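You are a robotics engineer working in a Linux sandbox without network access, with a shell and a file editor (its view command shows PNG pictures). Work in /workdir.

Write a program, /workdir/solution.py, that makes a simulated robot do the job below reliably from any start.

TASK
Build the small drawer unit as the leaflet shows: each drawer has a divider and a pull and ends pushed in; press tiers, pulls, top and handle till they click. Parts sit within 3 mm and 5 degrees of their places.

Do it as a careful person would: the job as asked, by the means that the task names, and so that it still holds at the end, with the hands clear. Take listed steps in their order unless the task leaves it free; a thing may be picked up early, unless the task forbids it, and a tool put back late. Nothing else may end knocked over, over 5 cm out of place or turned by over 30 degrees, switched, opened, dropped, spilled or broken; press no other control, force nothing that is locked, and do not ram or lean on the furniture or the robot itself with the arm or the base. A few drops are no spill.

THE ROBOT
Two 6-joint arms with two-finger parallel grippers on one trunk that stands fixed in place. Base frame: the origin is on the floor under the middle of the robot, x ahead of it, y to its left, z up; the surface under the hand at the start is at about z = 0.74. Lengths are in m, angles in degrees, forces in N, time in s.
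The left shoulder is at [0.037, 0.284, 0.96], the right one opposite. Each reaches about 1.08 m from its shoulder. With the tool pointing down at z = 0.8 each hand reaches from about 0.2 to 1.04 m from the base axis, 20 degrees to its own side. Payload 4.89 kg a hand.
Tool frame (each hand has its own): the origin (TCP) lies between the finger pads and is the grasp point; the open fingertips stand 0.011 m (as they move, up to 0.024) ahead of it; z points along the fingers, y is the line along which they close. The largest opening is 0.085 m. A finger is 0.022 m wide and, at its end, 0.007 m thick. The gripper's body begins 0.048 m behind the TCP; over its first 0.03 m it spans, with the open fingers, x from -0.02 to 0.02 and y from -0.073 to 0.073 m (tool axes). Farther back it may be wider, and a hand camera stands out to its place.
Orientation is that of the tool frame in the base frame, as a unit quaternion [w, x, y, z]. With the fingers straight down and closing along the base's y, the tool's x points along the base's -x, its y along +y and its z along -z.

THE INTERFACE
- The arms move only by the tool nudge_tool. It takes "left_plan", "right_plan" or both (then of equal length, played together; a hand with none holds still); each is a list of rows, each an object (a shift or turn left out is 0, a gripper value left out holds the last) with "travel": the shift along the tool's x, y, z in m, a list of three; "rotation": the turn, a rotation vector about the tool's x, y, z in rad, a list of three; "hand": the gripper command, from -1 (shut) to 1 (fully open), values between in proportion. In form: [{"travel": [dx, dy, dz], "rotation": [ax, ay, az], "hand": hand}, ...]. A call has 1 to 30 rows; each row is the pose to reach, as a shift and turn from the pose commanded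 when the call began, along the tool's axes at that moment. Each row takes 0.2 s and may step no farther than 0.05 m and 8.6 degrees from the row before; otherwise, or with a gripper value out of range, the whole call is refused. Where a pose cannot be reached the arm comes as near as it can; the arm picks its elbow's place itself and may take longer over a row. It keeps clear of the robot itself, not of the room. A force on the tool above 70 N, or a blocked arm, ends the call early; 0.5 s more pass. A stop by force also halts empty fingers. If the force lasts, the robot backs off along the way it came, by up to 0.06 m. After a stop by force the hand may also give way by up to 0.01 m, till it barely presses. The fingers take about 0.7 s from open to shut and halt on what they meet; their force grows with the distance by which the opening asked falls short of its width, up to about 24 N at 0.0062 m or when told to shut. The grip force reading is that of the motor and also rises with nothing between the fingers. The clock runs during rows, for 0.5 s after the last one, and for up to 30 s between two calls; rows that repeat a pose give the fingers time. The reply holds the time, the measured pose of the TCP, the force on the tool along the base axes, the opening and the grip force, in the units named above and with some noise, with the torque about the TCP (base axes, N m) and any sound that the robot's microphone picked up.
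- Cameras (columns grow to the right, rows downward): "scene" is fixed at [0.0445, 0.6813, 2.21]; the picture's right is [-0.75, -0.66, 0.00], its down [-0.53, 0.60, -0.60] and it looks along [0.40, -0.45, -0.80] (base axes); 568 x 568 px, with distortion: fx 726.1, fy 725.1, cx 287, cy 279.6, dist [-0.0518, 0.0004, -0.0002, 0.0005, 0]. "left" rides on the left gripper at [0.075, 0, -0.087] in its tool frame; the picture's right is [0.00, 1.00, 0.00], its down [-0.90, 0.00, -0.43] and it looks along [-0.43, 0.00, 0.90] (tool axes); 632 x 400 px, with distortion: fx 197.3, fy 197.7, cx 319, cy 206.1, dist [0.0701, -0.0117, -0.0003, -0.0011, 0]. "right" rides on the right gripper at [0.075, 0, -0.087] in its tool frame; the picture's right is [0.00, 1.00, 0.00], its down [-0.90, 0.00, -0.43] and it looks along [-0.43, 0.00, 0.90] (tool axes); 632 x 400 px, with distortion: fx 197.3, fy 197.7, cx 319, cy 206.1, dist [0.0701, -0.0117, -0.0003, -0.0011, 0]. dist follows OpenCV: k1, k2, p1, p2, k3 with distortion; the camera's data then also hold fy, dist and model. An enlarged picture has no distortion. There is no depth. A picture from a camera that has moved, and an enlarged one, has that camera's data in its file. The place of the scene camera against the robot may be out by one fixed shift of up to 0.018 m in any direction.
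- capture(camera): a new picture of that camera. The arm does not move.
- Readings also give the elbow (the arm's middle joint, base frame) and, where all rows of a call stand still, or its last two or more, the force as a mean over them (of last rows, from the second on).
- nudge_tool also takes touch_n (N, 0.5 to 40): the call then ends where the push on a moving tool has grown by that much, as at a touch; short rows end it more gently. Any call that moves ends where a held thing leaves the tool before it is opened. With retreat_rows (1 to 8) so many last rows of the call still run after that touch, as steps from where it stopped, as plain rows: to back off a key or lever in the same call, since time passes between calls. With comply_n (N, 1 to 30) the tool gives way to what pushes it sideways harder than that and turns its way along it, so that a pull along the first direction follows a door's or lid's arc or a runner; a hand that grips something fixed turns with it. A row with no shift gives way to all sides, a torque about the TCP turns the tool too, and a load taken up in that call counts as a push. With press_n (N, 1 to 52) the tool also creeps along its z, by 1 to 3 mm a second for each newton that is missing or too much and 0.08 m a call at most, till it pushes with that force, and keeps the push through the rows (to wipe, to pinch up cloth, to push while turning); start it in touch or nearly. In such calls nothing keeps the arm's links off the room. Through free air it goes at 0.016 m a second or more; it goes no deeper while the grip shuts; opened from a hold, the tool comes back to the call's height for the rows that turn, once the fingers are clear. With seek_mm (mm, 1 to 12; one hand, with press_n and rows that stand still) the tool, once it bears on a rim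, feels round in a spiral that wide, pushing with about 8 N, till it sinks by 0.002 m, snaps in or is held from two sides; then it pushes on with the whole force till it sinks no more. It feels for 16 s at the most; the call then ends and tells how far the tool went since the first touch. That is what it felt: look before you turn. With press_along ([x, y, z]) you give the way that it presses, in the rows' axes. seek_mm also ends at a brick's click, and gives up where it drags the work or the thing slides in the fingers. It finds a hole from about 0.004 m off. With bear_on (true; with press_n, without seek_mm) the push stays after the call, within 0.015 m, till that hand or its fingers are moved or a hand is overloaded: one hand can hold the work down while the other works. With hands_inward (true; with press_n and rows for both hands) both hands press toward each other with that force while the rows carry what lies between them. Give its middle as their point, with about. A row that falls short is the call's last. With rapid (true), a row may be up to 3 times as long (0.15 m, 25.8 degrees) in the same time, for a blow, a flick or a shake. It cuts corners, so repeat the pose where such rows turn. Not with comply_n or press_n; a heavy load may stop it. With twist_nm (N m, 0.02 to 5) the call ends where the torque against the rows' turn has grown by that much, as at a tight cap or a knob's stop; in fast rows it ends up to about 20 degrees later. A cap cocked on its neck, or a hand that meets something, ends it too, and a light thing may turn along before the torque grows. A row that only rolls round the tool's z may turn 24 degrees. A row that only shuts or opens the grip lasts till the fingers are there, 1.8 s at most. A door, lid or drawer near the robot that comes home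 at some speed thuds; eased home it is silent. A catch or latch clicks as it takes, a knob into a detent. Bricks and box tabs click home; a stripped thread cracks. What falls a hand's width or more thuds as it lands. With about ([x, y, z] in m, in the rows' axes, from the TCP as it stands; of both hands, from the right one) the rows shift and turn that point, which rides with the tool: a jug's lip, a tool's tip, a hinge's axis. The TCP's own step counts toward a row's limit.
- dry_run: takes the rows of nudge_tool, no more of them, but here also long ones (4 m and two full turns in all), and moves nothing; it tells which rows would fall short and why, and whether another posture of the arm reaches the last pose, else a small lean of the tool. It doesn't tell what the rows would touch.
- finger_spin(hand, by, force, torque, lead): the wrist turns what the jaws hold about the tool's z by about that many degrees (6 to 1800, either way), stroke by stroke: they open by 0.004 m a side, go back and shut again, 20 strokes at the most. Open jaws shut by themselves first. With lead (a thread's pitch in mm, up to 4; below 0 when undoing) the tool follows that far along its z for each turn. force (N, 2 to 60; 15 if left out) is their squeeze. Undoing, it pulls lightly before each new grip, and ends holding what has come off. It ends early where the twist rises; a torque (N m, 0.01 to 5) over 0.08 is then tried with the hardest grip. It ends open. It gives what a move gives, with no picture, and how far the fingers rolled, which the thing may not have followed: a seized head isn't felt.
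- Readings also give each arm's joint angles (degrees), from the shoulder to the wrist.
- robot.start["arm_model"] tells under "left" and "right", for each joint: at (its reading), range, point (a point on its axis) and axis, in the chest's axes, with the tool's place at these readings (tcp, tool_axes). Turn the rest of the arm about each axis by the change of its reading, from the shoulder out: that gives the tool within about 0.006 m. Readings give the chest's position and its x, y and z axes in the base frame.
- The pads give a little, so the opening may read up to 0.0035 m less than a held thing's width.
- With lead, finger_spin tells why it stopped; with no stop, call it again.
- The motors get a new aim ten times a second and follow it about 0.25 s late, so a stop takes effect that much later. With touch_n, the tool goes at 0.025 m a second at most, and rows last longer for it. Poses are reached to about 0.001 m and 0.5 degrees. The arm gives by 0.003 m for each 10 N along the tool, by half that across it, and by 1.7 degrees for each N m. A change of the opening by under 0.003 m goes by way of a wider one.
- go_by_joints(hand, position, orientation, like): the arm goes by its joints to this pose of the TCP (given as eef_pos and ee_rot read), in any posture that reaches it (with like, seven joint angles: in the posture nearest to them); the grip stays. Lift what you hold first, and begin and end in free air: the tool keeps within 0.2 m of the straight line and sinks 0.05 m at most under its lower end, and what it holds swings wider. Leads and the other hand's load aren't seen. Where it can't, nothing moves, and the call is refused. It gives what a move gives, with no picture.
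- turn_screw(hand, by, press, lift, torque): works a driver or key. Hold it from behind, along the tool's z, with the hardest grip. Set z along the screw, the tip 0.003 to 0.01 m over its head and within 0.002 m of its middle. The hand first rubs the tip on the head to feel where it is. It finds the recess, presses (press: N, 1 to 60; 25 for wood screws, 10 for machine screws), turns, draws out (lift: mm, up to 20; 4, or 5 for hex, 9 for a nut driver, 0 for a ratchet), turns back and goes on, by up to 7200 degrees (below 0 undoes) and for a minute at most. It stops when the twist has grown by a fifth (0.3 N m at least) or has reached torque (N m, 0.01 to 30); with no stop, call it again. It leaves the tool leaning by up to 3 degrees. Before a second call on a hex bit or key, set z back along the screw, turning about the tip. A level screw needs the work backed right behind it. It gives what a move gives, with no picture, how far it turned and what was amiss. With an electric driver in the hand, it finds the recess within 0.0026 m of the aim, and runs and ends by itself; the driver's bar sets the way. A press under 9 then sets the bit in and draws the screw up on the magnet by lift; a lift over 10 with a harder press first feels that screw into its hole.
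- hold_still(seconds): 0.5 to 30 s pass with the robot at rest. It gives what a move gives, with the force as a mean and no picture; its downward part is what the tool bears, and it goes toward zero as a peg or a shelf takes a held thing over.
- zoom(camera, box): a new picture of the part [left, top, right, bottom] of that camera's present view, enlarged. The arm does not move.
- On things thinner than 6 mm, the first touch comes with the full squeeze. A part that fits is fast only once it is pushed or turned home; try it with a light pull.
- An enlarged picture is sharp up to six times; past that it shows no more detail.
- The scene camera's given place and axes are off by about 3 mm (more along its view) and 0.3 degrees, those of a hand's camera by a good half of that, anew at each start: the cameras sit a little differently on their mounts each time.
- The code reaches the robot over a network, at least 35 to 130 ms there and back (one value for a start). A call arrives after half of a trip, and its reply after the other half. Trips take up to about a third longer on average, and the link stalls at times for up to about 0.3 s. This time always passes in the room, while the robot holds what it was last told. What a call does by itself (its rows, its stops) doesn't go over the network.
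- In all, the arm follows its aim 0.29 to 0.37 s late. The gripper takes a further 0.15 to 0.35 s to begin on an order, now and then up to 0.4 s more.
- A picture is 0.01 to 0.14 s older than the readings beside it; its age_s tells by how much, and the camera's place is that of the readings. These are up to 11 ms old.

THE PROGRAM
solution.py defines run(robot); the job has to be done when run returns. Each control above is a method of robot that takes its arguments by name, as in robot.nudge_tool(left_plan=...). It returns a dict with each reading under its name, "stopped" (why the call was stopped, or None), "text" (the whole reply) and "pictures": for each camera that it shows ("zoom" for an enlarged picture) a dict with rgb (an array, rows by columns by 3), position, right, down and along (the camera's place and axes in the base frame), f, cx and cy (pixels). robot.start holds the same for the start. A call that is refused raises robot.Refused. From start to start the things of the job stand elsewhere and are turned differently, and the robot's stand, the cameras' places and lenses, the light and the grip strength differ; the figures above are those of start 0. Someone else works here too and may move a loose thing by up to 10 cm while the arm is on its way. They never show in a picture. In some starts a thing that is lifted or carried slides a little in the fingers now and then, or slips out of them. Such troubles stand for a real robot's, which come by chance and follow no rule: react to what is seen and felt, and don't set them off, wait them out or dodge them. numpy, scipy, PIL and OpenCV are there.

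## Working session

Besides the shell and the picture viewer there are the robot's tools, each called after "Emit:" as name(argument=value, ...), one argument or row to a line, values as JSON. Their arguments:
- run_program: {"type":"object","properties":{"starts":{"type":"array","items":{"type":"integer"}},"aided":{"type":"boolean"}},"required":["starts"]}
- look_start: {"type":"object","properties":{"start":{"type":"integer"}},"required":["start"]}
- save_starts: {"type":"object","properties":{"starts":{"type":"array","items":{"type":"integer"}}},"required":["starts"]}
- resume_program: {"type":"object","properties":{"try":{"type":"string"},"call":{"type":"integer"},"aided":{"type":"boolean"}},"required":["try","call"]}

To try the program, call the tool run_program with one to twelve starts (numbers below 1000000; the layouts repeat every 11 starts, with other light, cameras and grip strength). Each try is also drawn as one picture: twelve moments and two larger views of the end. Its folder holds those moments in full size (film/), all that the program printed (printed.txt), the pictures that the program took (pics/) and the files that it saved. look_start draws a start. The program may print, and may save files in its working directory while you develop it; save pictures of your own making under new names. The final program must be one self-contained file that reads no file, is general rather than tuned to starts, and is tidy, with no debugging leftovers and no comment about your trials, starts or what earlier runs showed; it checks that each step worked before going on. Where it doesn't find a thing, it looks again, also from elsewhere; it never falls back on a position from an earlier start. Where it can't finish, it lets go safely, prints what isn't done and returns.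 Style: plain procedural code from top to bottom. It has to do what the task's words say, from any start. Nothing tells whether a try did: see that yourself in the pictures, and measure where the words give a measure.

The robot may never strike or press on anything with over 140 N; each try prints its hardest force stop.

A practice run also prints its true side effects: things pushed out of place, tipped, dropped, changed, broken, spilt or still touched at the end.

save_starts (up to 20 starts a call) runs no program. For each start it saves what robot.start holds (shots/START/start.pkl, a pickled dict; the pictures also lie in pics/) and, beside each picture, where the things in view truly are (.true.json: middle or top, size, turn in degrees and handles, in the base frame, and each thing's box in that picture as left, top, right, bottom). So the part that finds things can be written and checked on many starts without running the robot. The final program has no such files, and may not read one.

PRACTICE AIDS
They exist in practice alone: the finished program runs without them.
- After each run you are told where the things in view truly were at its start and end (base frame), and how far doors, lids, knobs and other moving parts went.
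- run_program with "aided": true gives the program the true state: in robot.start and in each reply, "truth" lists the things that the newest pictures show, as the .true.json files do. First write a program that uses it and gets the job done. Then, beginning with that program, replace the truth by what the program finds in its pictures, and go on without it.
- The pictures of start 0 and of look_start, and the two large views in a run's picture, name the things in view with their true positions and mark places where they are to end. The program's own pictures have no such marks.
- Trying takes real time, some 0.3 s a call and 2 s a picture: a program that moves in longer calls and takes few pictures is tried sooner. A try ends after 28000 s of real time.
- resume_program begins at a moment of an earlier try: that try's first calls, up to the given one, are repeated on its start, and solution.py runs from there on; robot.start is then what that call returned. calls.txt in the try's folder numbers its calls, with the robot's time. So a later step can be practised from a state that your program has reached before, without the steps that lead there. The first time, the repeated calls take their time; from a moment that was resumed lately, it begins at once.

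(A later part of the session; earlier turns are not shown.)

```bash
cd /workdir; cat dev/p5_job.py
```

```text
# ------------------------------------------------------- picking and putting

def refit_in_hand(hand, pictures):
    """Finds how the held part really sits in the fingers: it may slide and turn along the pads, but hardly across them."""
    part, tool, pads = world["held"][hand], tool_at(hand), pose(0.014 * UP)
    slide = unscrew(inverse(pads) @ part["grip"] @ part["grasp"]["tool"] @ pads) * (1, 0, 1, 0, 1, 0)
    part["pose"] = tool @ pads @ screw(slide) @ inverse(part["grasp"]["tool"] @ pads)
    sag = 0.25 if part["kind"] == "divider" else 1
    result = fit([part], pictures, tool @ pads, (1.2, 0.3 * sag, 1.2, sag, 2.5, 0.7 * sag))
    for shift, swing in ((5, 10), (10, 20)):
        if result["edges"] < 0.55:
            wider = fit([part], pictures, tool @ pads, (shift, 0.4 * sag, shift, 2 * sag, swing, 1.5 * sag))
            result = wider if wider["edges"] > result["edges"] + 0.02 else result
    if not is_sound(result):
        raise RuntimeError("the %s is not seen in the fingers" % part["name"])
    part["pose"] = result["move"] @ part["pose"]
    part["grip"] = inverse(tool) @ part["pose"]


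def check_front(hand, pictures):
    """Makes sure, before it goes in, that the held part's front is where it was thought to be."""
    part = world["held"][hand]
    about = pose(axes=turn(UP, 180))
    same, other = (fit([dict(part, pose=place)], pictures, place, (0.6, 0.6, 0.6, 0.3, 0.3, 0.3))["quality"]
                   for place in (part["pose"], part["pose"] @ about))
    if other > 1.04 * same:
        part.update(pose=part["pose"] @ about, grip=part["grip"] @ about,
                    grasp=dict(part["grasp"], tool=about @ part["grasp"]["tool"]))
        raise RuntimeError("the %s faces the other way" % part["name"])


def guide(hand, places, step=0.003, **options):
    """Takes the held part through the places."""
    path = [world["aim"][hand]]
    for place in places:
        path += straight(path[-1], place @ inverse(world["held"][hand]["grip"]), step, 700 * step)
    return play({hand: path[1:]}, **options)


def fingers_hold(hand, grasp):
    return max(0.0007, grasp["width"] - 0.0045) < opening_of(hand) < grasp["width"] + 0.003


def close_on(hand, part, grasp):
    set_fingers(hand, 0)
    if not fingers_hold(hand, grasp):
        set_fingers(hand, grasp["opening"])
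        raise RuntimeError("the fingers did not close on the %s" % part["name"])
    part.update(base=None, astray=False, grip=inverse(grasp["tool"]), grasp=grasp, taken_at=centre_of(part))
    world["held"] = {each: part if each == hand else None for each in HANDS}


def pick_up(part, plan):
    """Takes a part and lifts it. For one that lies flat, the fingertips first feel for what it lies on."""
    hand, grasp, thought = plan["hand"], plan["grasp"], part["pose"]
    travel(hand, lifted(part, thought, thought @ grasp["tool"]), grasp["opening"])
    if not follow(part, [look(hand, [part], 0.02)]):
        raise RuntimeError("the %s is not where it was" % part["name"])
    distance, angle = apart(thought, part["pose"])
    if distance > 0.006 or angle > 5:
        raise RuntimeError("the %s has been moved" % part["name"])
    tool, heights = part["pose"] @ grasp["tool"], carry(part["pose"], part["shape"]["corners"])[:, 2]
    top, flat = lifted(part, part["pose"], tool), lies_flat(part)
    path = straight(world["aim"][hand], top) + straight(top, tool, 0.005) + straight(tool, shifted(tool, -0.007 * UP), 0.001) * flat
    if play({hand: path}, touch_n=3 if flat else 5):
        if not flat or apart(tool_at(hand), tool)[0] > 0.008:
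            raise RuntimeError("the fingers met something on their way to the %s" % part["name"])
        go(hand, shifted(world["aim"][hand], 1.2 * MM * UP))
    if flat:
        tool = world["aim"][hand]
        grasp = dict(grasp, tool=inverse(part["pose"]) @ tool)
    close_on(hand, part, grasp)
    clear = shifted(tool, UP * 0.016)
    above = within_reach(hand, shifted(tool, UP * max(0.045, world["table"] + 0.066 - heights.min())))
    if play({hand: straight(tool, clear, 0.004) + straight(clear, above, 0.02)}):
        raise RuntimeError("the %s could not be lifted" % part["name"])


def let_go(hand):
    part = world["held"][hand]
    if np.linalg.norm(force_on(hand)) > 2.5:
        go(hand, tool_at(hand), 0.004)
    world["held"][hand] = None
    set_fingers(hand, max(part["grasp"]["opening"], min(FULL_OPENING, opening_of(hand) + 0.008)))
    if go(hand, within_reach(hand, lifted(part, part["pose"], world["aim"][hand])), 0.01):
        raise RuntimeError("the hand could not draw back from the %s" % part["name"])


def hand_over(part, plan):
    """Passes a part from one hand to the other in the air."""
    giver, second = plan["hand"], plan["second"]
    taker = OTHER[giver]
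    if not holder_of(part):
        pick_up(part, plan)
    first, offer = part["grasp"], plan["place"] @ inverse(part["grip"])
    travel(giver, offer)
    travel(taker, plan["place"] @ second["tool"] @ pose(-0.15 * UP), second["opening"])
    if apart(world["aim"][giver], offer)[0] > 0.01 or go(taker, world["aim"][taker] @ pose(0.08 * UP), 0.02):
        raise RuntimeError("the hands could not meet")
    refit_in_hand(giver, [look(hand, [part]) for hand in HANDS])
    tool = part["pose"] @ second["tool"]
    near = tool @ pose(-0.05 * UP)
    if (not hands_fit(part, dict(first, tool=inverse(part["grip"])), second, 0.003)
            or play({taker: straight(world["aim"][taker], near, 0.01) + straight(near, tool, 0.004)}, touch_n=4)):
        go(taker, tool @ pose(-0.15 * UP), 0.02)
        raise RuntimeError("the other hand does not get at the %s" % part["name"])
    close_on(taker, part, second)
    set_fingers(giver, first["opening"])
    if any(go(hand, world["aim"][hand] @ pose(-0.1 * UP), 0.01) for hand in (giver, taker)):
        raise RuntimeError("the hands could not part")


def set_down(part, plan):
    """Takes a part to its place on the table."""
    hand, place = plan["hand"], plan["place"]
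    if not holder_of(part):
        pick_up(part, plan)
    travel(hand, shifted(place, 0.066 * UP) @ inverse(part["grip"]))
    refit_in_hand(hand, [look(hand, [part])])
    guide(hand, [shifted(place, 0.062 * UP)], 0.01)
    guide(hand, [shifted(place, -0.004 * UP)], 0.004, touch_n=3)
    if abs(part["pose"][2, 3] - place[2, 3]) > 0.006:
        raise RuntimeError("the %s met something above the table" % part["name"])
    let_go(hand)
    part["pose"] = place
    if not follow(part, [look(hand, [part])]):
        raise RuntimeError("the %s does not stand where it was put" % part["name"])


# ------------------------------------------------------------ making room

def outline(shape, place, border=0.0):
    return cv2.convexHull(carry(place, widened(shape, border))[:, :2].astype(np.float32))


def overlap(first, second):
    return cv2.intersectConvexConvex(first, second)[0] > 1e-7


def site_outline(site):
    """The unit's ground, with the room in front that the first drawer needs."""
    return cv2.convexHull(carry(site, [(x, y, 0) for x in (-0.07, 0.07) for y in (-0.125, 0.077)])[:, :2].astype(np.float32))


def free_places(part):
    """Places on the table, off the building site and away from fallen parts, where the part may stand, the best first."""
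    site = named("grey tier")["pose"] if named("grey tier")["placed"] else world.get("site")
    shape, taken = part["shape"], [outline(other["shape"], other["pose"], 0.04 * other["astray"]) for other in others_than(part)]
    taken += [] if site is None else [site_outline(site)]
    grid = table_grid(0.015, 0).reshape(-1, 3)
    reach = np.min([np.linalg.norm(grid[:, :2] - world["arms"][hand]["base"][:2], axis=1) for hand in HANDS], axis=0)
    half = (shape["high"] - shape["low"])[:2].min() / 2
    good = (table_margin(grid) > half + 0.025) & (gap_to_room(grid + 0.01 * UP) > half + 0.01) & (reach < 1.04)
    good &= gap_to_parts(grid + 0.002 * UP, others_than(part), 0.1) > half + 0.012
    costs = 25 * np.maximum(0, reach - 0.84) + 3 * np.linalg.norm(grid - part["pose"][:3, 3], axis=1)
    options, turns = [], [(yaw, turn(UP, yaw)) for yaw in range(0, 360, 30)]
    for index, (yaw, axes) in itertools.product(np.flatnonzero(good)[np.argsort(costs[good])], turns):
        place = pose(grid[index], axes)
        corners, rim = carry(place, shape["corners"]), outline(shape, place, 0.014)
        margin = table_margin(corners).min()
        if margin > 0.02 and gap_to_room(corners).min() > 0.012 and not any(overlap(rim, other) for other in taken):
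            rims = [outline(shape, place, border) for border in (0.025, 0.04)]
            options.append((costs[index] + 0.25 * sum(overlap(each, other) for each in rims for other in taken)
                            + 20 * max(0, 0.06 - margin) + abs(wrapped(yaw - yaw_of(part["pose"]))) / 300, place))
        if len(options) > 4800:
            break
    return sorted(options, key=lambda option: option[0])


def plan_parking(part, then=lambda moved: True):
    """A move that stands a part on a free place on the table, one at which then(part) holds, or None."""
    options = free_places(part) if part["kind"] in STEADY else []
    for _ in range(12):
        best = options[:400]
        plan = best and plan_move(part, [place for _, place in best], extra=[2 * cost for cost, _ in best], rescue=part["astray"])
        if not plan:
            options = options[400:]
        elif then(dict(part, pose=plan["place"], astray=False)):
            return plan
        else:
            options = [(cost, place) for cost, place in options
                       if apart(place, plan["place"])[0] > 0.04 or apart(place, plan["place"])[1] > 45]
    return None


def lay_down(hand):
    """Lowers what a hand holds, however it hangs, onto a free place if one is in reach, and lets go."""
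    part, tool = world["held"][hand], world["aim"][hand]
    hanging = centre_of(part)[2] - carry(part["pose"], part["shape"]["corners"])[:, 2].min()
    for _, place in free_places(dict(part, shape=SHAPES["tray"])) + free_places(part):
        over = shifted(tool, place[:3, 3] + (hanging + 0.07) * UP - centre_of(part))
        if (np.isfinite(strain(hand, over) + strain(hand, shifted(over, -0.07 * UP)))
                and clearance(over, opening_of(hand), others_than(part), part) > 0.008):
            travel(hand, over)
            break
    go(hand, shifted(world["aim"][hand], (world["table"] + hanging - centre_of(part)[2] - 0.02) * UP), 0.005, touch_n=3)
    part["astray"] = True
    let_go(hand)
    lose(part)


def in_the_way(site):
    return [part for part in others_than(named("grey tier"), *world["held"].values())
            if not part["placed"] and part["kind"] in STEADY and part["base"] is None
            and overlap(outline(part["shape"], part["pose"]), site_outline(site))]


def choose_site():
    """Where to build: near both arms, away from the table's edge, with few parts in the way."""
    rack, options = named("rack"), []
    for x in np.arange(0.66, 0.851, 0.01):
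        for y in np.arange(-0.12, 0.121, 0.01):
            site = upright(x, y, world["table"], -90)
            corners = carry(site, SHAPES["tier"]["corners"])
            far = max(np.linalg.norm(site[:2, 3] - world["arms"][hand]["base"][:2]) for hand in HANDS)
            margin = table_margin(corners).min()
            if (margin > 0.03 and far < 0.89 and gap_to_room(corners).min() > 0.02
                    and (rack["pose"] is None or not overlap(outline(rack["shape"], rack["pose"], 0.02), site_outline(site)))):
                options.append((len(in_the_way(site)) + 20 * max(0, far - 0.81) + 20 * max(0, 0.08 - margin), site))
    if not options:
        raise RuntimeError("there is no room to build")
    return min(options, key=lambda option: option[0])[1]
```

```bash
cd /workdir; cat dev/p6_build.py; cat dev/slip.py; cat dev/full.py; cat dev/build.py
```

```text
# ------------------------------------------------------------------ joining

# Where each kind of part sits on its base, and how far above that it first meets the base.
SEATS = {"drawer": (0, -0.001, 0.003), "pull": (0, -0.06957, 0.018), "divider": (0, 0.0121, 0.0024),
         "tier": (0, 0, 0.044), "tray": (0, 0, 0.044), "handle": (0, 0, 0.0043)}
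RIMS = {"drawer": 0.047, "pull": 0.018, "divider": 0.034, "tier": 0.006, "tray": 0.006, "handle": 0.009}
# A part that is stopped between these heights over its seat may slide in along a chamfer, if pushed on with this force.
CHAMFERS = {"drawer": (0.006, 0.02, 4), "pull": (0.0035, 0.01, 5), "divider": (0.006, 0.02, 4),
            "tier": (0.0035, 0.008, 8), "tray": (0.0035, 0.008, 8), "handle": (0.0035, 0.012, 9)}
PRESS_SPOTS = {"pull": (0, 0.006, 0.018), "tier": (0, 0, 0.003), "tray": (0, 0, 0.003), "handle": (0, 0, 0.0407)}

# Drawers and dividers go in leaning, so that one lower edge finds its wall first: that edge's x, z and the lean.
LEANING = {"drawer": [(42.5, 50, 6), (42.5, 36, 6), (46, 36, 6), (46, 36, 0), (45, 30, 0), (45, -4, 0)],
           "divider": [(40, 39, 6), (40, 28, 6), (43.2, 28, 6), (43.2, 28, 0), (42.4, 22, 0), (42.4, -4, 0)]}

# Offsets in mm at which a part is tried in turn; those that lean find their x by themselves.
SEARCH = [(0, 0), (0, 0), (0, 1), (0, -1), (1, 0), (-1, 0), (0, 1.9), (0, -1.9), (1, 1), (-1, -1), (1, -1), (-1, 1), (1.9, 0), (-1.9, 0)]
LEANING_SEARCH = [(0, 0), (0, -0.9), (0, 0.9), (0, 0), (0, -1.8), (0, 1.8), (-1.2, -0.5), (1.2, 0.5), (-1.2, 0.9), (1.2, -0.9)]


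def way_in(kind):
    """Where a part is lowered, from its seat: a drawer comes down further forward, and then slides in."""
    return pose((0, -0.02 * (kind == "drawer"), 0))


def descent(kind):
    """The poses, from its seat, through which a part is lowered."""
    edge = pose((-SHAPES[kind]["high"][0], 0, 0))
    return [pose((x * MM, 0, z * MM), turn((0, 1, 0), lean)) @ edge for x, z, lean in LEANING.get(kind, [])] or [pose(-0.002 * UP)]


def plan_joining(part, base):
    place = base["pose"] @ pose(SEATS[part["kind"]])
    places = [place, place @ pose(axes=turn(UP, 180))] if part["kind"] in SYMMETRIC else [place]
    return plan_move(part, places, 36, way_in(part["kind"]))


def insert(part, base, seat):
    """Lowers the held part onto its seat; where it lands on a rim it is lifted and tried again."""
    hand, kind = holder_of(part), part["kind"]
    entry, gate = seat @ way_in(kind), pose((RIMS[kind] + 0.005) * UP)
    travel(hand, shifted(base["pose"] @ entry @ gate, 0.022 * UP) @ inverse(part["grip"]))
    watch(OTHER[hand], [part, base])
    for attempt, (x, y) in enumerate(LEANING_SEARCH if kind in LEANING else SEARCH):
        if attempt % 2 == 0:
            pictures = [look(hand, [part], 0.03 if kind == "pull" else 0.015), look(OTHER[hand], [part, base])]
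            refit_in_hand(hand, pictures)
            if kind in TWO_FACED and attempt == 0:
                check_front(hand, pictures)
            if not follow(base, pictures):
                raise RuntimeError("the %s is not where it was" % base["name"])
            if plan_joining(part, base) is None:
                raise RuntimeError("the %s sits badly in the fingers" % part["name"])
        aim = base["pose"] @ entry @ pose((x * MM, y * MM, 0))
        clicks = world["clicks"]
        if guide(hand, [shifted(aim @ gate, 0.022 * UP * (attempt == 0)), aim @ gate], 0.004):
            raise RuntimeError("the %s was stopped above its seat" % part["name"])
        steps = [aim @ step for step in descent(kind)]
        guide(hand, steps, 0.0025, touch_n=3)
        low, high, force = CHAMFERS[kind]
        if low < part["pose"][2, 3] - aim[2, 3] < high and world["clicks"] <= clicks:
            guide(hand, steps[-1:], 0.0015, touch_n=force)
        if opening_of(hand) < 0.0007:
            raise RuntimeError("the %s has left the fingers" % part["name"])
        height = part["pose"][2, 3] - aim[2, 3]
        if height < (0.01 if kind in LEANING else 0.0035) or world["clicks"] > clicks:
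            break
        guide(hand, [shifted(part["pose"], (gate[2, 3] - height + 0.002) * UP)], 0.004)
    else:
        raise RuntimeError("the %s does not go onto its seat" % part["name"])
    if kind == "drawer":
        guide(hand, [base["pose"] @ place @ pose((0, MM, height + MM)) for place in (entry, seat)], touch_n=4)
    let_go(hand)


def fingertip_plan(spots, ways, fits=lambda tool: True):
    """The best hand, and its pose, for the shut fingertips to touch the first spot they get at, pointing one of the ways."""
    for spot in spots:
        options = []
        for hand, axes in itertools.product(HANDS, ways):
            tool = pose(spot - axes[:, 2] * tip_ahead(0), axes)
            near = tool @ pose(-0.012 * UP)
            cost = max(strain(hand, tool), strain(hand, shifted(near, 0.06 * UP)))
            if np.isfinite(cost) and clearance(near, 0, others_than()) > 0.003 and fits(tool):
                distance, angle = apart(world["aim"][hand], near)
                options.append((cost + 5 * distance + angle / 200 + lean_of(tool) / 30, hand, tool))
        if options:
            return min(options, key=lambda option: option[0])[1:]
    raise RuntimeError("the fingertips can't get there")


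def drag(part, shift):
    """Slides a part along with the shut fingertips on its top."""
    skin, centre = carry(part["pose"], box_skin(part["shape"]["boxes"], 0.003)), centre_of(part)
    spots = [centre + distance * shift / np.linalg.norm(shift) for distance in (0, 0.004, 0.008, 0.012)]
    spots = [np.r_[spot[:2], skin[np.argsort(np.linalg.norm((skin - spot)[:, :2], axis=1))[:60], 2].max()] for spot in spots]
    hand, tool = fingertip_plan(
        spots, [tool_axes(yaw, tilt) for yaw in range(0, 360, 15) for tilt in (0, -15, 15)],
        lambda each: all(clearance(shifted(each, 0.003 * UP + step), 0, others_than(part)) > 0.002 for step in (0, shift, 0.03 * UP)))
    travel(hand, shifted(tool, 0.07 * UP), 0)
    go(hand, shifted(tool, 0.008 * UP), 0.008, touch_n=4)
    if go(hand, shifted(tool, -0.008 * UP), 0.001, touch_n=3):
        go(hand, shifted(world["aim"][hand], shift - 0.7 * MM * UP), 0.003, touch_n=10)
    go(hand, within_reach(hand, shifted(world["aim"][hand], 0.07 * UP)), 0.008)


def tug(part, shift, hand, grasp):
    """Shifts a part in a loose grasp."""
    tool = part["pose"] @ grasp["tool"]
    travel(hand, lifted(part, part["pose"], tool), grasp["opening"])
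    go(hand, tool, 0.005, touch_n=4)
    set_fingers(hand, 0)
    go(hand, shifted(world["aim"][hand], shift + 2 * MM * UP), 0.004, touch_n=6)
    set_fingers(hand, grasp["opening"])
    go(hand, within_reach(hand, lifted(part, part["pose"], world["aim"][hand])), 0.008, touch_n=10)


def dislodge(part, shift):
    """Shifts a part that no proper grasp gets at, and looks how it lies then."""
    spot = centre_of(part) + shift
    pick = next(picks_of(part, [] if lies_flat(part) else loose_grasps_on(part)), None)
    if pick:
        tug(part, shift, *pick)
    else:
        drag(part, shift)
    lose(part)
    recognise(part, spot, look_around(part, spot), [])
    if part["pose"] is None:
        raise RuntimeError("the %s is not seen after shifting it" % part["name"])


def press(part):
    """Presses a part down with the shut fingertips, ever harder, till it clicks."""
    hand, tool = fingertip_plan(carry(part["pose"], [PRESS_SPOTS[part["kind"]]]),
                                [tool_axes(yaw_of(part["pose"]) + yaw) for yaw in (0, 90, 180, 270)])
    above, clicks = shifted(tool, 0.06 * UP), world["clicks"]
    travel(hand, above, 0)
    go(hand, shifted(tool, 0.008 * UP), 0.012, touch_n=5)
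    for depth in (3, 6, 10, 15):
        if go(hand, shifted(tool, -depth * MM * UP), 0.002) or world["clicks"] > clicks:
            break
    play({hand: straight(world["aim"][hand], shifted(tool, 0.004 * UP), 0.003) + straight(tool, above, 0.015)})
    return hand


def inspect(part, base, seat, hand):
    """Looks how a part lies on its base. Returns how far that is from its seat, in m and degrees, if it is seen."""
    pictures = [look(hand, [part], 0.03 if part["kind"] == "pull" else 0.015), look(OTHER[hand], [part, base])]
    follow(base, pictures)
    result, home = {"edges": -1.0}, base["pose"] @ seat
    left_at = shifted(home, (part["pose"] - home)[:3, 3] * (1, 1, 0))
    for place in (home, left_at, shifted(home, RIMS[part["kind"]] * UP)):
        if result["edges"] < 0.62:
            other = fit([dict(part, pose=place)], pictures, pose(carry(place, part["shape"]["middle"])), (1.2, 1.2, 1.5, 1.5, 1.5, 1))
            if other["edges"] > result["edges"] + 0.04:
                result = dict(other, place=other["move"] @ place)
    if not is_sound(result, 0.35):
        return np.inf, np.inf
    mount(part, base, inverse(base["pose"]) @ result["place"])
    return apart(seat, part["seat"])


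def join(part, base, plan):
    """Sets a part onto its base, presses it if it has to click, and checks how it sits."""
    hand, seat = plan["hand"], inverse(base["pose"]) @ plan["place"]
    if not holder_of(part):
        pick_up(part, plan)
    clicking, clicks = part["kind"] in PRESS_SPOTS, world["clicks"]
    insert(part, base, seat)
    distance, angle = inspect(part, base, seat, hand)
    if clicking and world["clicks"] <= clicks and distance < 0.004:
        distance, angle = inspect(part, base, seat, press(part))
    if world["clicks"] <= clicks and (distance > (0.0015 if clicking else 0.004) or angle > 4):
        part["astray"] = True
        raise RuntimeError("the %s does not sit right" % part["name"])
    part.update(placed=True, fast=clicking, astray=False)
    if part["kind"] == "drawer":
        seat = upright(*part["seat"][:2, 3], seat[2, 3], yaw_of(part["seat"]))
    mount(part, base, seat)


def push_in(drawer):
    """Pushes a drawer home by its pull."""
    front = drawer["base"]["pose"]
    inward = front[:3, 1]
    knob = carry(drawer["pose"] @ pose(SEATS["pull"]), (0, -0.012, 0.009))
    hand, tool = fingertip_plan([knob - 0.006 * inward - 0.006 * UP],
                                [tool_axes(yaw_of(front) + 90, tilt) for tilt in (45, 55)])
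    back = shifted(tool, -0.02 * inward)
    out = SEATS["drawer"][1] - drawer["seat"][1, 3]
    travel(hand, shifted(back, -0.02 * inward), 0)
    go(hand, back, 0.005)
    go(hand, shifted(tool, (out + 0.002) * inward), 0.002, touch_n=6)
    go(hand, shifted(back, -0.02 * inward), 0.005)


def drawers_out(limit):
    """Looks at the front of the unit. Returns the drawers that stand out by more than the limit."""
    drawers = [part for part in world["parts"] if part["kind"] == "drawer" and part["placed"]]
    pulls = [part for part in world["parts"] if part["kind"] == "pull" and part["placed"]]
    rest()
    for hand in HANDS:
        watch(hand, pulls)
    pictures = [look(hand, drawers + pulls, 0.02) for hand in HANDS]
    for drawer in drawers:
        if not follow(drawer, pictures):
            raise RuntimeError("the %s is not seen in the unit" % drawer["name"])
    return [drawer for drawer in drawers if SEATS["drawer"][1] - drawer["seat"][1, 3] > limit]


# ------------------------------------------------------------------ the job

def still_to_do():
    """The leaflet's steps that are left: the name or kind of each part, and the part that it goes onto."""
    def fitted(kind, base):
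        return next((part for part in world["parts"] if part["kind"] == kind and part["placed"]
                     and base is not None and part["base"] is base), None)

    steps, base = [], None
    for name in ("grey tier", "purple tier", "yellow tier", "top tray", "handle"):
        part = named(name)
        steps += [] if part["placed"] else [(name, base)]
        if part["kind"] == "tier":
            drawer = fitted("drawer", part)
            steps += [(kind, onto) for kind, onto in (("drawer", part), ("pull", drawer), ("divider", drawer))
                      if fitted(kind, onto) is None]
        base = part
    return steps


def rearrange(part, then=lambda moved: True):
    """Makes one move toward having a part where then(part) holds: parks it, passes it over, or makes room around it."""
    plan = plan_parking(part, then)
    if plan:
        return set_down(part, plan)
    plan = plan_handover(part)
    if plan:
        return hand_over(part, plan)
    if holder_of(part):
        return lay_down(holder_of(part))
    part["astray"] = True
    if part["base"] is not None and part["base"]["kind"] != "rack":
        middle = carry(part["base"]["pose"], (*world["rng"].uniform(-0.008, 0.008, 2), 0))
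        return dislodge(part, (middle - centre_of(part)) * (1, 1, 0))
    skin = carry(part["pose"], part["shape"]["skin"])
    neighbours = sorted(others_than(part), key=lambda other: gap_to_parts(skin, [other], 0.2).min())
    for other in neighbours:
        plan = not other["placed"] and gap_to_parts(skin, [other], 0.05).min() < 0.04 and plan_parking(other)
        if plan:
            return set_down(other, plan)
    away = (centre_of(part) - centre_of(neighbours[0])) * (1, 1, 0)
    if table_margin(centre_of(part) + 0.1 * away / np.linalg.norm(away)) < 0 or gap_to_parts(skin, neighbours).min() > 0.025:
        away = (world["site"][:3, 3] + (0.1, 0, 0) - centre_of(part)) * (1, 1, 0)
    return dislodge(part, 0.04 * away / np.linalg.norm(away))


def lay_foundation(grey):
    """Makes one move toward having the grey tier on a clear site."""
    if "site" not in world:
        world["site"] = choose_site()
    site = world["site"]
    if in_the_way(site):
        return rearrange(grey if holder_of(grey) else in_the_way(site)[0])
    plan = plan_move(grey, [site], rescue=grey["astray"])
    if plan is None:
        return rearrange(grey, lambda moved: plan_move(moved, [site]))
    set_down(grey, plan)
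    grey["placed"] = True


def is_entangled(part):
    """Whether a part lies in, on or against one that isn't kept in the rack."""
    others = [other for other in others_than(part) if other["kind"] in STEADY]
    return gap_to_parts(carry(part["pose"], part["shape"]["skin"]), others).min() < 0.005


def advance(wanted, base):
    """Makes one move toward the next step. What is in a hand comes first, then what has fallen."""
    parts = [part for part in others_than() if wanted in (part["name"], part["kind"]) and not part["placed"]]
    if not parts:
        raise RuntimeError("no %s is to be seen" % wanted)
    urgent = [part for part in others_than() if holder_of(part)] or [
        part for part in others_than() if part["astray"] and (part["kind"] in STEADY or part["kind"] == wanted and is_entangled(part))]
    if urgent and all(urgent[0] is not part for part in parts):
        return rearrange(urgent[0])
    if base is None:
        return lay_foundation(parts[0])
    parts = urgent[:1] or [part for part in parts if part["base"] is base] or sorted(parts, key=lambda part: not part["astray"])
    plans = [(plan_joining(part, base), part) for part in parts]
    if any(plan for plan, _ in plans):
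        plan, part = min((each for each in plans if each[0]), key=lambda each: each[0]["cost"])
        return join(part, base, plan)
    blockers = in_the_way(named("grey tier")["pose"])
    if blockers and not urgent:
        return rearrange(blockers[0])
    return rearrange(parts[0], lambda moved: plan_joining(moved, base))


def rest():
    """Takes both hands up and out of the way."""
    for hand in sorted(HANDS, key=lambda each: -world["aim"][each][2, 3]):
        travel(hand, resting_tool(hand))


def back_off():
    """Notes what has slipped out of the fingers, and draws the hands away from whatever they are close to."""
    for hand, part in world["held"].items():
        if part is not None:
            set_fingers(hand, 0)
            if opening_of(hand) < 0.0007:
                lose(part)
                world["held"][hand], part["astray"] = None, True
    for hand in sorted(HANDS, key=lambda each: world["held"][each] is not None):
        tool, load = tool_at(hand), world["held"][hand]
        if gap_between_arms(hand, tool, tool_at(OTHER[hand])) < 0:
            go(hand, tool @ pose(-0.1 * UP), 0.01, touch_n=20)
        elif clearance(tool, opening_of(hand), others_than(load), load) < 0.015:
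            go(hand, within_reach(hand, shifted(tool, 0.06 * UP)), 0.006, touch_n=20)


def take_stock():
    """Finds out where everything is, at the start or after a step went wrong."""
    if world["calibrated"]:
        back_off()
        for hand, part in world["held"].items():
            if part is not None and (world["setbacks"] > 1 or not fingers_hold(hand, part["grasp"])):
                lay_down(hand)
        rest()
        pictures = survey()
    else:
        pictures = survey() + overview(CLOSE_VIEWS)
        calibrate(pictures, 3.0)
        for part in mounted_on(None):
            if part["pose"] is not None:
                confirm(part, pictures)
        calibrate(pictures, 1.0)
        world["calibrated"] = True
        map_obstacles(pictures)
    for part in mounted_on(None):
        if part["pose"] is None and part["kind"] != "rack":
            hunt(part, pictures)
    if all(part["pose"] is not None for part in world["parts"]):
        map_obstacles(pictures)


def run(robot):
    begin(robot)
    list_parts()
    work(robot, True)


def work(robot, unsure):
    left, moves = ["pushing the drawers in"], collections.Counter()
    while moves[len(still_to_do())] < 14 and world["setbacks"] < 6:
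        steps = still_to_do()
        moves[len(steps)] += 1
        try:
            if unsure:
                take_stock()
            if steps:
                advance(*steps[0])
            else:
                drawers = drawers_out(0.9 * MM if moves[0] < 2 else 1.7 * MM)
                if not drawers:
                    left = []
                    break
                for drawer in drawers:
                    push_in(drawer)
            unsure, world["setbacks"] = False, 0
        except (RuntimeError, ValueError, robot.Refused) as trouble:
            print("Trouble:", trouble)
            unsure, world["setbacks"] = True, world["setbacks"] + 1
    for hand in HANDS:
        try:
            if world["held"][hand] is not None:
                lay_down(hand)
            travel(hand, resting_tool(hand))
        except (RuntimeError, robot.Refused) as trouble:
            print("Trouble:", trouble)
    left = [name for name, _ in still_to_do()] + left
    print("Not done: " + ", ".join(left) if left else "Done.")
CHANCE=dict(tier=.12,drawer=.2,pull=.4,divider=.65,tray=.5,handle=.7); CAP[0]=4000
_seen=set(); _r=[None]
class Slippy(Spy):
    def nudge_tool(s,**k):
        f=Spy.__getattr__(s,'nudge_tool'); keys=list(k)
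        if len(keys)==1 and len(k[keys[0]])>=6 and _travel[0]:
            h=keys[0][:-5]; p=world['held'][h]
            if p is not None and p['name'] not in _seen:
                _seen.add(p['name'])
                if _r[0].random()<CHANCE[p['kind']]:
                    rows=[dict(r) for r in k[keys[0]]]; u=_r[0].random(); n=0 if u<.3 else len(rows)-3 if u<.5 else int(_r[0].integers(0,len(rows)-2)); rows=rows[:n+5]
                    rows[n]['hand']=min(1,2*(opening_of(h)+.007)/FULL_OPENING-1); log('PRINT DROP',p['name'],n)
                    f(**{keys[0]:rows}); f(**{keys[0]:[{'hand':min(1,2*(p['grasp']['width']+.012)/FULL_OPENING-1)}]})
                    return dict(f(**{keys[0]:[{'hand':-1}]}),stopped='the held thing left the tool')
        return f(**k)
_travel=[0]; _tr=travel
def travel(*a,**k):
    _travel[0]=1
    try: return _tr(*a,**k)
    finally: _travel[0]=0
_skip=[]; _std=still_to_do
def still_to_do(): return [s for s in _std() if (s[0],s[1] and s[1]['name']) not in _skip]
_adv1=advance; _cnt=collections.Counter()
class Skip(Exception): pass
def advance(w,b):
    key=(w,b and b['name']); _cnt[key]+=1
    if w in('pull','divider') and (_cnt[key]>8 or world['setbacks']>3) and not any(world['held'].values()):
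        bad=[p for p in world['parts'] if p['kind']==w and not p['placed'] and (p['astray'] or p['pose'] is None)]
        log('PRINT SKIP',key,[p['name'] for p in bad]); _skip.append(key); world['parts'][:]=[p for p in world['parts'] if not any(p is q for q in bad[:1])]; return
    return _adv1(w,b)
_run=run
def run(robot):
    _r[0]=np.random.default_rng(int(robot.start['pictures']['left']['rgb'].sum())+1)
    robot=Slippy(robot)
    try:
        if RESUME_STATE: load_state(robot); work(robot,False)
        else: _run(robot)
    except Exception: log(traceback.format_exc()); _print('CRASH')
    log('== end real %.0f'%(time.time()-_t0))
_run=run
def run(robot):
    robot=Spy(robot)
    try:
        if RESUME_STATE: load_state(robot); work(robot,False)
        else: _run(robot)
    except Exception: log(traceback.format_exc()); _print('CRASH')
    log('== end real %.0f'%(time.time()-_t0))
import sys,base64,glob
# usage: build.py tail [try call]
parts=['p1_base','p2_see','p3_move','p4_find','p5_job','p6_build']
import os
s='\n\n'.join(open(f'/workdir/dev/{p}.py').read() for p in parts if os.path.exists(f'/workdir/dev/{p}.py'))
if sys.argv[1]!='final':
    st='None'; call=0
    if len(sys.argv)>2:
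        call=int(sys.argv[3]); st=repr(base64.b64encode(open(glob.glob(f'/workdir/runs/{sys.argv[2]}*/state_{call:03d}.pkl')[0],'rb').read()).decode())
    s+=f'\n\nRESUME_CALL={call}\nRESUME_STATE={st}\n'+open('/workdir/dev/dbg.py').read()+open(f'/workdir/dev/{sys.argv[1]}.py').read()
open('/workdir/solution.py','w').write(s); compile(s,'s','exec')
```

```bash
cd /workdir; python tmp/sum.py 027 > tmp/s.txt 2>&1; awk '/027_start2/,/027_start6/' tmp/s.txt | cut -c1-230 | tail -n +24; cat tmp/t8.py; cat tmp/rc.py; cat tmp/v1.py; cat dev/dbg.py
```

```text
@382 pull n0 e0.65 c0.87 
@396 pull [drawer 2 r t0 w2.4] n1 e0.70 c0.98  down[840, -300] !SKIP ('pull', 'drawer 1') ['pull 1']
@409 divider [divider 3 l t0 w2.9] n0 e0.86 c0.82  !DROP divider 3 8 !Trouble: the left hand was stopped on its way: the held thing left the tool
@417 take_stock None n0 e0.78 c0.93  lost['divider 3']
@440 divider [divider 3 r t0 w30] n1 e0.56 c0.72 
@468 yellow tier [yellow tier l t0 w3] n1 e0.64 c0.67  off[0.1, -1.1, 1.7, -0.0, 0.06, 0.13] PRESS snap ok
@490 drawer [drawer 2 r t0 w2.4] n2 e0.60 c0.70  off[-0.3, -0.5, 1.3, -0.03, -0.13, -0.19]
@508 pull [pull 2 r t15 w24] n1 e0.61 c0.80  snap off[-0.4, -0.2, 1.3, -0.52, -0.13, 0.08]
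@523 divider [divider 1 r t0 w30] n1 e0.76 c0.57 
@540 divider n1 e0.66 c0.64  off[0.0, -0.9, 0.3, -2.06, -0.09, 0.07]
@567 handle [handle l t15 w71.4] n0 e0.83 c0.79  !DROP handle 10 !Trouble: the left hand was stopped on its way: the held thing left the tool
@576 take_stock None n0 e0.67 c0.98  lost['handle']
@599 handle [handle r t2 w9.3] n0 e0.47 c0.68 
@615 handle n1 e0.66 c0.80  snap off[0.4, -0.1, 1.7, 0.17, 0.19, 0.03] out[0.4, 1.3, 0.5]
@615 push_in ('drawer 2', [0.4, -2.3, 3.0, 0.0, 0.0, -0 n0 e0.69 c0.75  out[0.6, 0.3, 0.7] !Done.
## 027_start3 == end real 2684
@0 take_stock None n0   lost[]
@21 grey tier [yellow tier l t15 w3] n1 e0.87 c0.94  down[1020, 330]
@33 grey tier [grey tier r t0 w3] n1 e0.73 c0.87  down[700, 30]
@45 drawer [drawer 3 r t0 w2.4] n2 e0.57 c0.60  SLID[-0.9, -0.2, 5.2, -0.68, 0.61, -0.03] ok
@63 pull [pull 2 r t0 w24] n0 e0.69 c0.96  #69STOP:stopped in row 11 (right hand): the held thing left the tool; the commanded pose is n !Trouble: the right hand was stopped on its way: stopped in row 11 (right hand): the held thi
@69 take_stock None n0 e0.67 c0.92  lost['pull 2']
@108 divider [divider 1 l t0 w2.9] n0 e0.86 c0.82  !DROP divider 1 2 !Trouble: the left hand was stopped on its way: the held thing left the tool
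@117 take_stock None n0 e0.58 c0.53  lost['divider 1']
@148 divider [divider 1 l t29 w2.9] n1 e0.66 c0.66  SLID[0.5, 0.0, 0.3, 0.01, 1.53, 0.11] ok
@164 purple tier [purple tier l t0 w3] n1 e0.56 c0.79  ok PRESS snap ok
@187 drawer [drawer 2 r t0 w2.4] n2 e0.63 c0.54  ok
@256 drawer [drawer 1 r t0 w2.4] n2 e0.58 c0.62  ok
@275 pull [pull 3 r t25 w24] n0 e0.00 c0.00  !Trouble: the pull 3 is not where it was
@277 take_stock None n0   lost[]
@291 pull [pull 3 r t0 w24] n1 e0.68 c0.78  snap off[0.2, 0.1, 1.2, -0.29, -0.17, -0.01]
@307 divider [divider 3 l t0 w2.9] n0 e0.93 c0.83  !DROP divider 3 2 !Trouble: the left hand was stopped on its way: the held thing left the tool
@316 take_stock None n0 e0.78 c0.90  lost['divider 3']
@339 divider [top tray l t0 w3] n1 e0.84 c0.91  down[750, -150]
@352 divider n0   !Trouble: the fingertips can't get there
@352 take_stock None n0   lost[]
@366 divider n0   !Trouble: the fingertips can't get there
@366 take_stock None n0   lost[]
@380 divider n0   !Trouble: the fingertips can't get there
@380 take_stock None n0   lost[]
@394 divider n0   !Trouble: the fingertips can't get there
@394 take_stock None n0   lost[] !SKIP ('divider', 'drawer 1') ['divider 3']
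@408 top tray [top tray r t0 w3] n0 e0.80 c0.82  #413STOP:stopped in row 9 (right hand): the held thing left the tool; the commanded pose is no !Trouble: the top tray could not be lifted
@413 take_stock None n0 e0.78 c0.87  lost['top tray']
@437 top tray [top tray r t0 w3] n0 e0.81 c0.87  #443STOP:stopped in row 9 (right hand): the held thing left the tool; the commanded pose is no !Trouble: the top tray could not be lifted
@443 take_stock None n0 e0.76 c0.88  lost['top tray']
@466 top tray [top tray r t0 w3] n1 e0.76 c0.65  off[-0.1, -0.3, 1.5, -0.01, -0.06, 0.06] PRESS snap ok
@490 handle [handle l t5 w71.4] n0 e0.73 c0.85  thud #497STOP:stopped in row 10 (left hand): the held thing left the tool; the commanded pose is no !Trouble: the left hand was stopped on its way: stopped in row 10 (left hand): the
@497 take_stock None n0 e0.57 c0.83  lost['handle']
@520 handle [handle l t29 w9.3] n0 e0.49 c0.77  SLID[3.1, -0.1, 2.4, 0.08, -1.37, 0.52]
@536 handle n1 e0.71 c0.76  snap off[-0.1, 0.3, 1.2, 0.15, 0.47, 0.52] out[0.4, 1.0, 1.0]
@536 push_in ('drawer 2', [0.0, -2.0, 3.0, 0.0, 0.0, 0. n0  
@536 push_in ('drawer 3', [0.2, -2.0, 3.0, 0.0, 0.0, 0. n0 e0.56 c0.77  out[0.3, 0.6, 0.7] !Done.
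## 027_start4 == end real 2202
@0 take_stock None n0   lost[]
@21 grey tier [yellow tier l t0 w3] n1 e0.81 c0.90  down[720, 285]
@33 grey tier [grey tier r t0 w3] n1 e0.75 c0.85  down[740, -30]
@45 drawer [drawer 1 r t0 w2.4] n0 e0.80 c1.00  !DROP drawer 1 8 !Trouble: the right hand was stopped on its way: the held thing left the tool
@53 take_stock None n0 e0.35 c0.93  lost['drawer 1']
@113 drawer [drawer 3 r t0 w2.4] n0 e0.81 c1.00  !DROP drawer 3 2 !Trouble: the right hand was stopped on its way: the held thing left the tool
@121 take_stock None n0 e0.26 c0.74  lost['drawer 1', 'drawer 3']
@190 drawer [drawer 1 r t0 w2.4] n0 e0.09 c0.17  !Trouble: the grey tier is not where it was
@199 take_stock None n1 e0.60 c0.89  lost['drawer 1', 'drawer 3']
@246 drawer [drawer 1 r t0 w2.4] n0 e0.08 c0.16  !Trouble: the grey tier is not where it was
@255 take_stock None n1 e0.74 c0.96  lost['drawer 1']
@295 drawer [drawer 1 r t5 w2.4] n0 e0.10 c0.14  !Trouble: the grey tier is not where it was
@305 take_stock None n1 e0.74 c0.95  lost['drawer 1']
@345 drawer [drawer 1 r t0 w2.4] n1 e0.10 c0.14  !Trouble: the grey tier is not where it was !Not done: drawer, pull, divider, purple tier, drawer, pull, divider, yellow tier, drawer, pull, divider, top tray, handle, pushing the d
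## 027_start6 == end real 2123
# what does the program plan after a recorded find?
import sys; sys.path.insert(0,'tmp')
from rc import *
class Stop(Exception): pass
def stop(name,f):
    def h(*a,**k): print('   ',name,f(*a)); raise Stop
    g[name]=h
def gi(p,gr): return 'lean %.0f w %.1f'%(lean_of(p['pose']@gr['tool']),1000*gr['width']),np.round(1000*gr['tool'][:3,3])
stop('set_down',lambda p,pl:(p['name'],gi(p,pl['grasp'])))
stop('join',lambda p,b,pl:(p['name'],gi(p,pl['grasp'])))
stop('hand_over',lambda p,pl:(p['name'],gi(p,pl['grasp']),np.round(1000*pl['second']['tool'][:3,3])))
stop('tug',lambda p,s,h,gr:(p['name'],np.round(s*1000),gi(p,gr)))
stop('travel',lambda h,T,*a:('drag',h,np.round(1000*T[:3,3])))
try: cache=pickle.load(open('tmp/found.pkl','rb'))
except Exception: cache={}
for a in sys.argv[1:]:
    part,far,close,spot,true,was=get(a)
    if a not in cache:
        recognise(part,spot,close,[evidence(p,part) for p in far]); cache[a]=(part['pose'],part['base'] and part['base']['name']); pickle.dump(cache,open('tmp/found.pkl','wb'))
    T,b=cache[a]; print(a,part['name'],None if T is None else np.round(T[2,:3],2),b)
    if T is None: continue
    part['astray']=True; put(part,T)
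    if b: mount(part,named(b),inverse(named(b)['pose'])@T)
    st=next(s for s in still_to_do() if s[0] in(part['name'],part['kind']) and s[1] is not None and s[1]['placed']); t=time.time()
    try: advance(*st)
    except Stop: pass
    except RuntimeError as e: print('    ERR',e)
    print('    %.0fs'%(time.time()-t),flush=True)
# replays 'recognise' states
import sys,re,time; sys.path.insert(0,'tmp')
from v1 import *
def recs(d):
    L=open(d+'/log.txt').read().split('\n'); out=[]
    for i,l in enumerate(L):
        m=re.match(r'== state (\d+) recognise (.*) real',l)
        if m:
            x=next(x for x in L[i:] if x.startswith('>> recognise')); f=next((x for x in L[i:] if x.startswith('<< fit_freely')),'')
            a=eval(x[13:]); out.append((int(m[1]),m[2],np.array(a[0])/1000,a[1],f[14:]))
    return out
_M={}
def setup(d,c,name):
    state(g,d+'/state_%03d.pkl'%c); part=named(name)
    if d not in _M: _M[d]=load_run(d)
    M=_M[d]; upto=[m for m in M if m['call']<=c]
    far=[m for m in upto if abs(m['f']/M[0]['f']-1)<.06][-8:]
    part['pose']=None
    return part,[pic(m) for m in far],[pic(m) for m in upto[-4:]]
def get(a):
    d,c=a.split(':'); d='runs/'+d; c,name,spot,true,was=next(h for h in recs(d) if h[0]==int(c))
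    return setup(d,c,name)+(spot,true,was)
def evim(v): return np.uint8(127+127*np.clip(v['rgb'],-1,1))
def crop(p,im,c,k,w=200,h=160):
    u,v=(k*pixels(p,c)).astype(int); im=cv2.copyMakeBorder(im,400,400,400,400,0); u=np.clip(u,0,im.shape[1]-800)+400; v=np.clip(v,0,im.shape[0]-800)+400; return im[v-h:v+h,u-w:u+w]
import sys; sys.path.insert(0,'tmp')
from ba import *
def calls(d,a,b): return [m for m in load_run(d) if a<m['call']<=b]
if __name__=='__main__':
    ims=[]
    for a in sys.argv[1:]:
        d,x,y=a.split(':')
        for m in calls('runs/'+d,int(x),int(y)):
            im=cv2.resize((255*(pic(m)['rgb'][...,::-1]/255.)**.7).astype(np.uint8),(474,300)); cv2.putText(im,'%s %d'%(d,m['call']),(3,14),0,.5,(0,0,255),1); ims.append(im)
    mont(ims,4)
# ---- development harness
import pickle,time,traceback,re,base64,zlib
_log=open('log.txt','w'); _n=[RESUME_CALL]; _t0=time.time()
def log(*a):
    _log.write(' '.join(str(x) for x in a)+'\n'); _log.flush()
def r1(v,k=1,n=1): return np.round(np.asarray(v,float)*k,n).tolist()
def show(T): return r1(T[:3,3],1000)+r1(np.degrees(unscrew(T)[3:]),1,2)
class Spy:
    def __init__(s,robot): s.r=robot; s.start=robot.start; s.Refused=robot.Refused
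    def __getattr__(s,name):
        f=getattr(s.r,name)
        def call(**k):
            if time.time()-_t0>CAP[0]: raise TimeoutError('cap')
            rep=f(**k); _n[0]+=1
            if 'truth' in rep: _truth[:]=[rep['truth']]
            if name!='zoom':
                hands=[h for h in HANDS if h+'_plan' in k]; t=rep['text']
                snd=' '.join(l for l in t.split('\n') if 'sound' in l.lower() or 'heard' in l.lower())
                log('#%d t%.1f'%(_n[0],rep['clock']),*['%s[%d] %s F%s o%.1f'%(h[0],len(k[h+'_plan']),r1(rep[h+'_eef_pos'],1000),r1(rep.get(h+'_mean force',rep[h+'_force'])),1000*rep[h+'_opening']) for h in hands],
                    {a:b for a,b in k.items() if 'plan' not in a and a!='press_along'} or '',('STOP:'+rep['stopped'][:110]) if rep['stopped'] else '',snd)
            return rep
        return call
_truth=[]; CAP=[3300]
def save_state(tag):
    w={k:v for k,v in world.items() if k not in('robot','reply')}
    w['last_reply']={k:v for k,v in world['reply'].items() if k not in('pictures','truth')}
    w['lens']={h:dict(v,rgb=np.zeros(v['rgb'].shape,np.uint8)) for h,v in w['lens'].items()}
    open('state_%03d.pkl'%_n[0],'wb').write(zlib.compress(pickle.dumps(w))); log('== state',_n[0],tag,'real %.0f'%(time.time()-_t0))
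def load_state(robot):
    world.update(pickle.loads(zlib.decompress(base64.b64decode(RESUME_STATE)))); world.update(robot=robot,reply=robot.start)
    for p in world['parts']: p['shape']=SHAPES[p['kind']]
_fit=fit; _quiet=[0]; _k=[0]
def fit(parts,pictures,frame,spread,rough=False):
    r=_fit(parts,pictures,frame,spread,rough)
    if not _quiet[0]:
        _k[0]+=1; d=inverse(frame)@r['move']@frame
        log('  fit%d'%_k[0],'+'.join(p['name'] for p in parts),[p['hand'][0] for p in pictures],'e%.2f c%.2f'%(r['edges'],r['colour']),[len(p[1]) for p in r['pairs']],show(d))
        ims=[]
        for pic in pictures[:3]:
            im=(255*(pic['rgb']/255.)**.7).astype(np.uint8)[...,::-1].copy()
            P,uv,n=edge_samples(parts,r['move'],pic,2)
            if len(P)>1:
                st,pl=edge_peaks(pic,uv,n,3)
                for p,o in zip(uv,(st*np.exp(-.5*(pl/.8)**2)).max(1)): cv2.circle(im,tuple(np.round(p*4).astype(int)),2,(0,255,0) if o>.35 else (0,0,255),-1,cv2.LINE_AA,2)
            ims.append(cv2.resize(im,(632,400)))
        cv2.imwrite('fit%03d.jpg'%_k[0],np.hstack(ims),[1,85])
    return r
def _hush(f):
    def g(*a,**k):
        _quiet[0]+=1
        try: return f(*a,**k)
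        finally: _quiet[0]-=1
    return g
best_pose=_hush(best_pose); calibrate=_hush(calibrate)

_snap=snap; _meta=[]
def snap(hand,box):
    p=_snap(hand,box); _meta.append(dict({k:v for k,v in p.items() if k!='rgb'},call=_n[0],truth=_truth[0] if _truth else None,parts=[(q['name'],q['pose']) for q in world['parts']])); pickle.dump(_meta,open('meta.pkl','wb')); return p
_print=print
def print(*a):
    log('PRINT',*a)
    if a and a[0]=='Trouble:': log(''.join(traceback.format_exc().splitlines(True)[-9:-1:2]))
    _print(*[str(x)[:90] for x in a])
def _wrap(name,pre,post=None):
    f=globals()[name]
    def g(*a,**k):
        if pre: log('>>',name,pre(*a,**k))
        r=f(*a,**k)
        if post: log('<<',name,post(r,*a,**k))
        return r
    globals()[name]=g
def _adv(w,b):
    save_state(w); return w
_wrap('advance',_adv)
_wrap('pick_up',lambda p,pl:(p['name'],pl['hand'],'tilt',round(float(lean_of(p['pose']@pl['grasp']['tool']))),'w',round(pl['grasp']['width']*1000,1),r1(pl['grasp']['tool'][:3,3],1000,0),round(float(pl.get('cost',0)),1)))
_wrap('set_down',lambda p,pl:(p['name'],show(pl['place'])))
_wrap('hand_over',lambda p,pl:(p['name'],pl['hand'],show(pl['place']),show(pl['grasp']['tool']),show(pl['second']['tool'])))
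_wrap('lay_down',lambda h:h)
def _hunt0(p,pics):
    save_state('hunt '+p['name']); return p['name']
_wrap('hunt',_hunt0,lambda r,p,pics:None if p['pose'] is None else (r1(centre_of(p),1000),'up',r1(p['pose'][2,:3],1,2),'yaw',round(yaw_of(p['pose'])),'TRUE',true_near(p,centre_of(p),.08)))
def true_near(p,c,r):
    return [(r1(t['centre'],1000,0),t.get('yaw'),t.get('tilt')) for t in (_truth[0] if _truth else []) if 'centre' in t and p['kind'] in t['name'].split()[-1] and np.linalg.norm(np.array(t['centre'])-c)<r]
_wrap('recognise',lambda p,s,pics,f:(save_state('recognise '+p['name']),r1(s,1000,0),true_near(p,s,.1))[1:],lambda r,p,s,pics,f:None if p['pose'] is None else (r1(centre_of(p),1000),'up',r1(p['pose'][2,:3],1,2),p['base'] and p['base']['name']))
_wrap('drag',lambda p,s:(p['name'],r1(s,1000)))
_wrap('tug',lambda p,s,h,gr:(p['name'],r1(s,1000),h,round(gr['width']*1000)))
_lk=likeness
def likeness(p,v,a,m):
    r=_lk(p,v,a,m)
    if len(a)==1: log('<< fit_freely  likeness %.2f'%r[0])
    return r
_wrap('likely_spots',None,lambda r,p,v:r1(r,1000,0))
fit_freely=_hush(fit_freely)
_wrap('fit_freely',None,lambda r,p,pics,poses:([round(r[1][k],2) for k in('edges','colour','gain')],r1(carry(r[0],p['shape']['middle']),1000),r1(r[0][2,:3],1,2),'gap',r1(gap_to_all(carry(r[0],p['shape']['skin']),p).min(),1000),fit([dict(p,pose=r[0])],pics,r[0],[.1]*6)['edges']>0))
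_wrap('press',lambda p:p['name'])
_wrap('push_in',lambda p:(p['name'],show(p['seat'])))
_wrap('inspect',None,lambda r,p,b,s,h:(p['name'],show(inverse(s)@p['seat']) if r[0]<9 else [99]*6))
_wrap('refit_in_hand',None,lambda r,h,pics:show(world['held'][h]['grip']@world['held'][h]['grasp']['tool']))
_wrap('drawers_out',None,lambda r,l:[show(p['seat']) for p in world['parts'] if p['kind']=='drawer'])
_wrap('survey',lambda:'',lambda r:[(p['name'],None if p['pose'] is None else r1(p['pose'][:3,3],1000,0)+[round(yaw_of(p['pose']))]) for p in mounted_on(None)])
_wrap('take_stock',lambda:save_state('recover'))
_wrap('guide',None,lambda r,h,places,*a,**k:show(inverse(places[-1])@world['held'][h]['pose']) if world['held'][h] else '')
_best=best_pose
def best_pose(part,pictures,poses):
    r=_best(part,pictures,poses); log('  best',part['name'],len(poses),'q%.2f'%r[1]); return r
```

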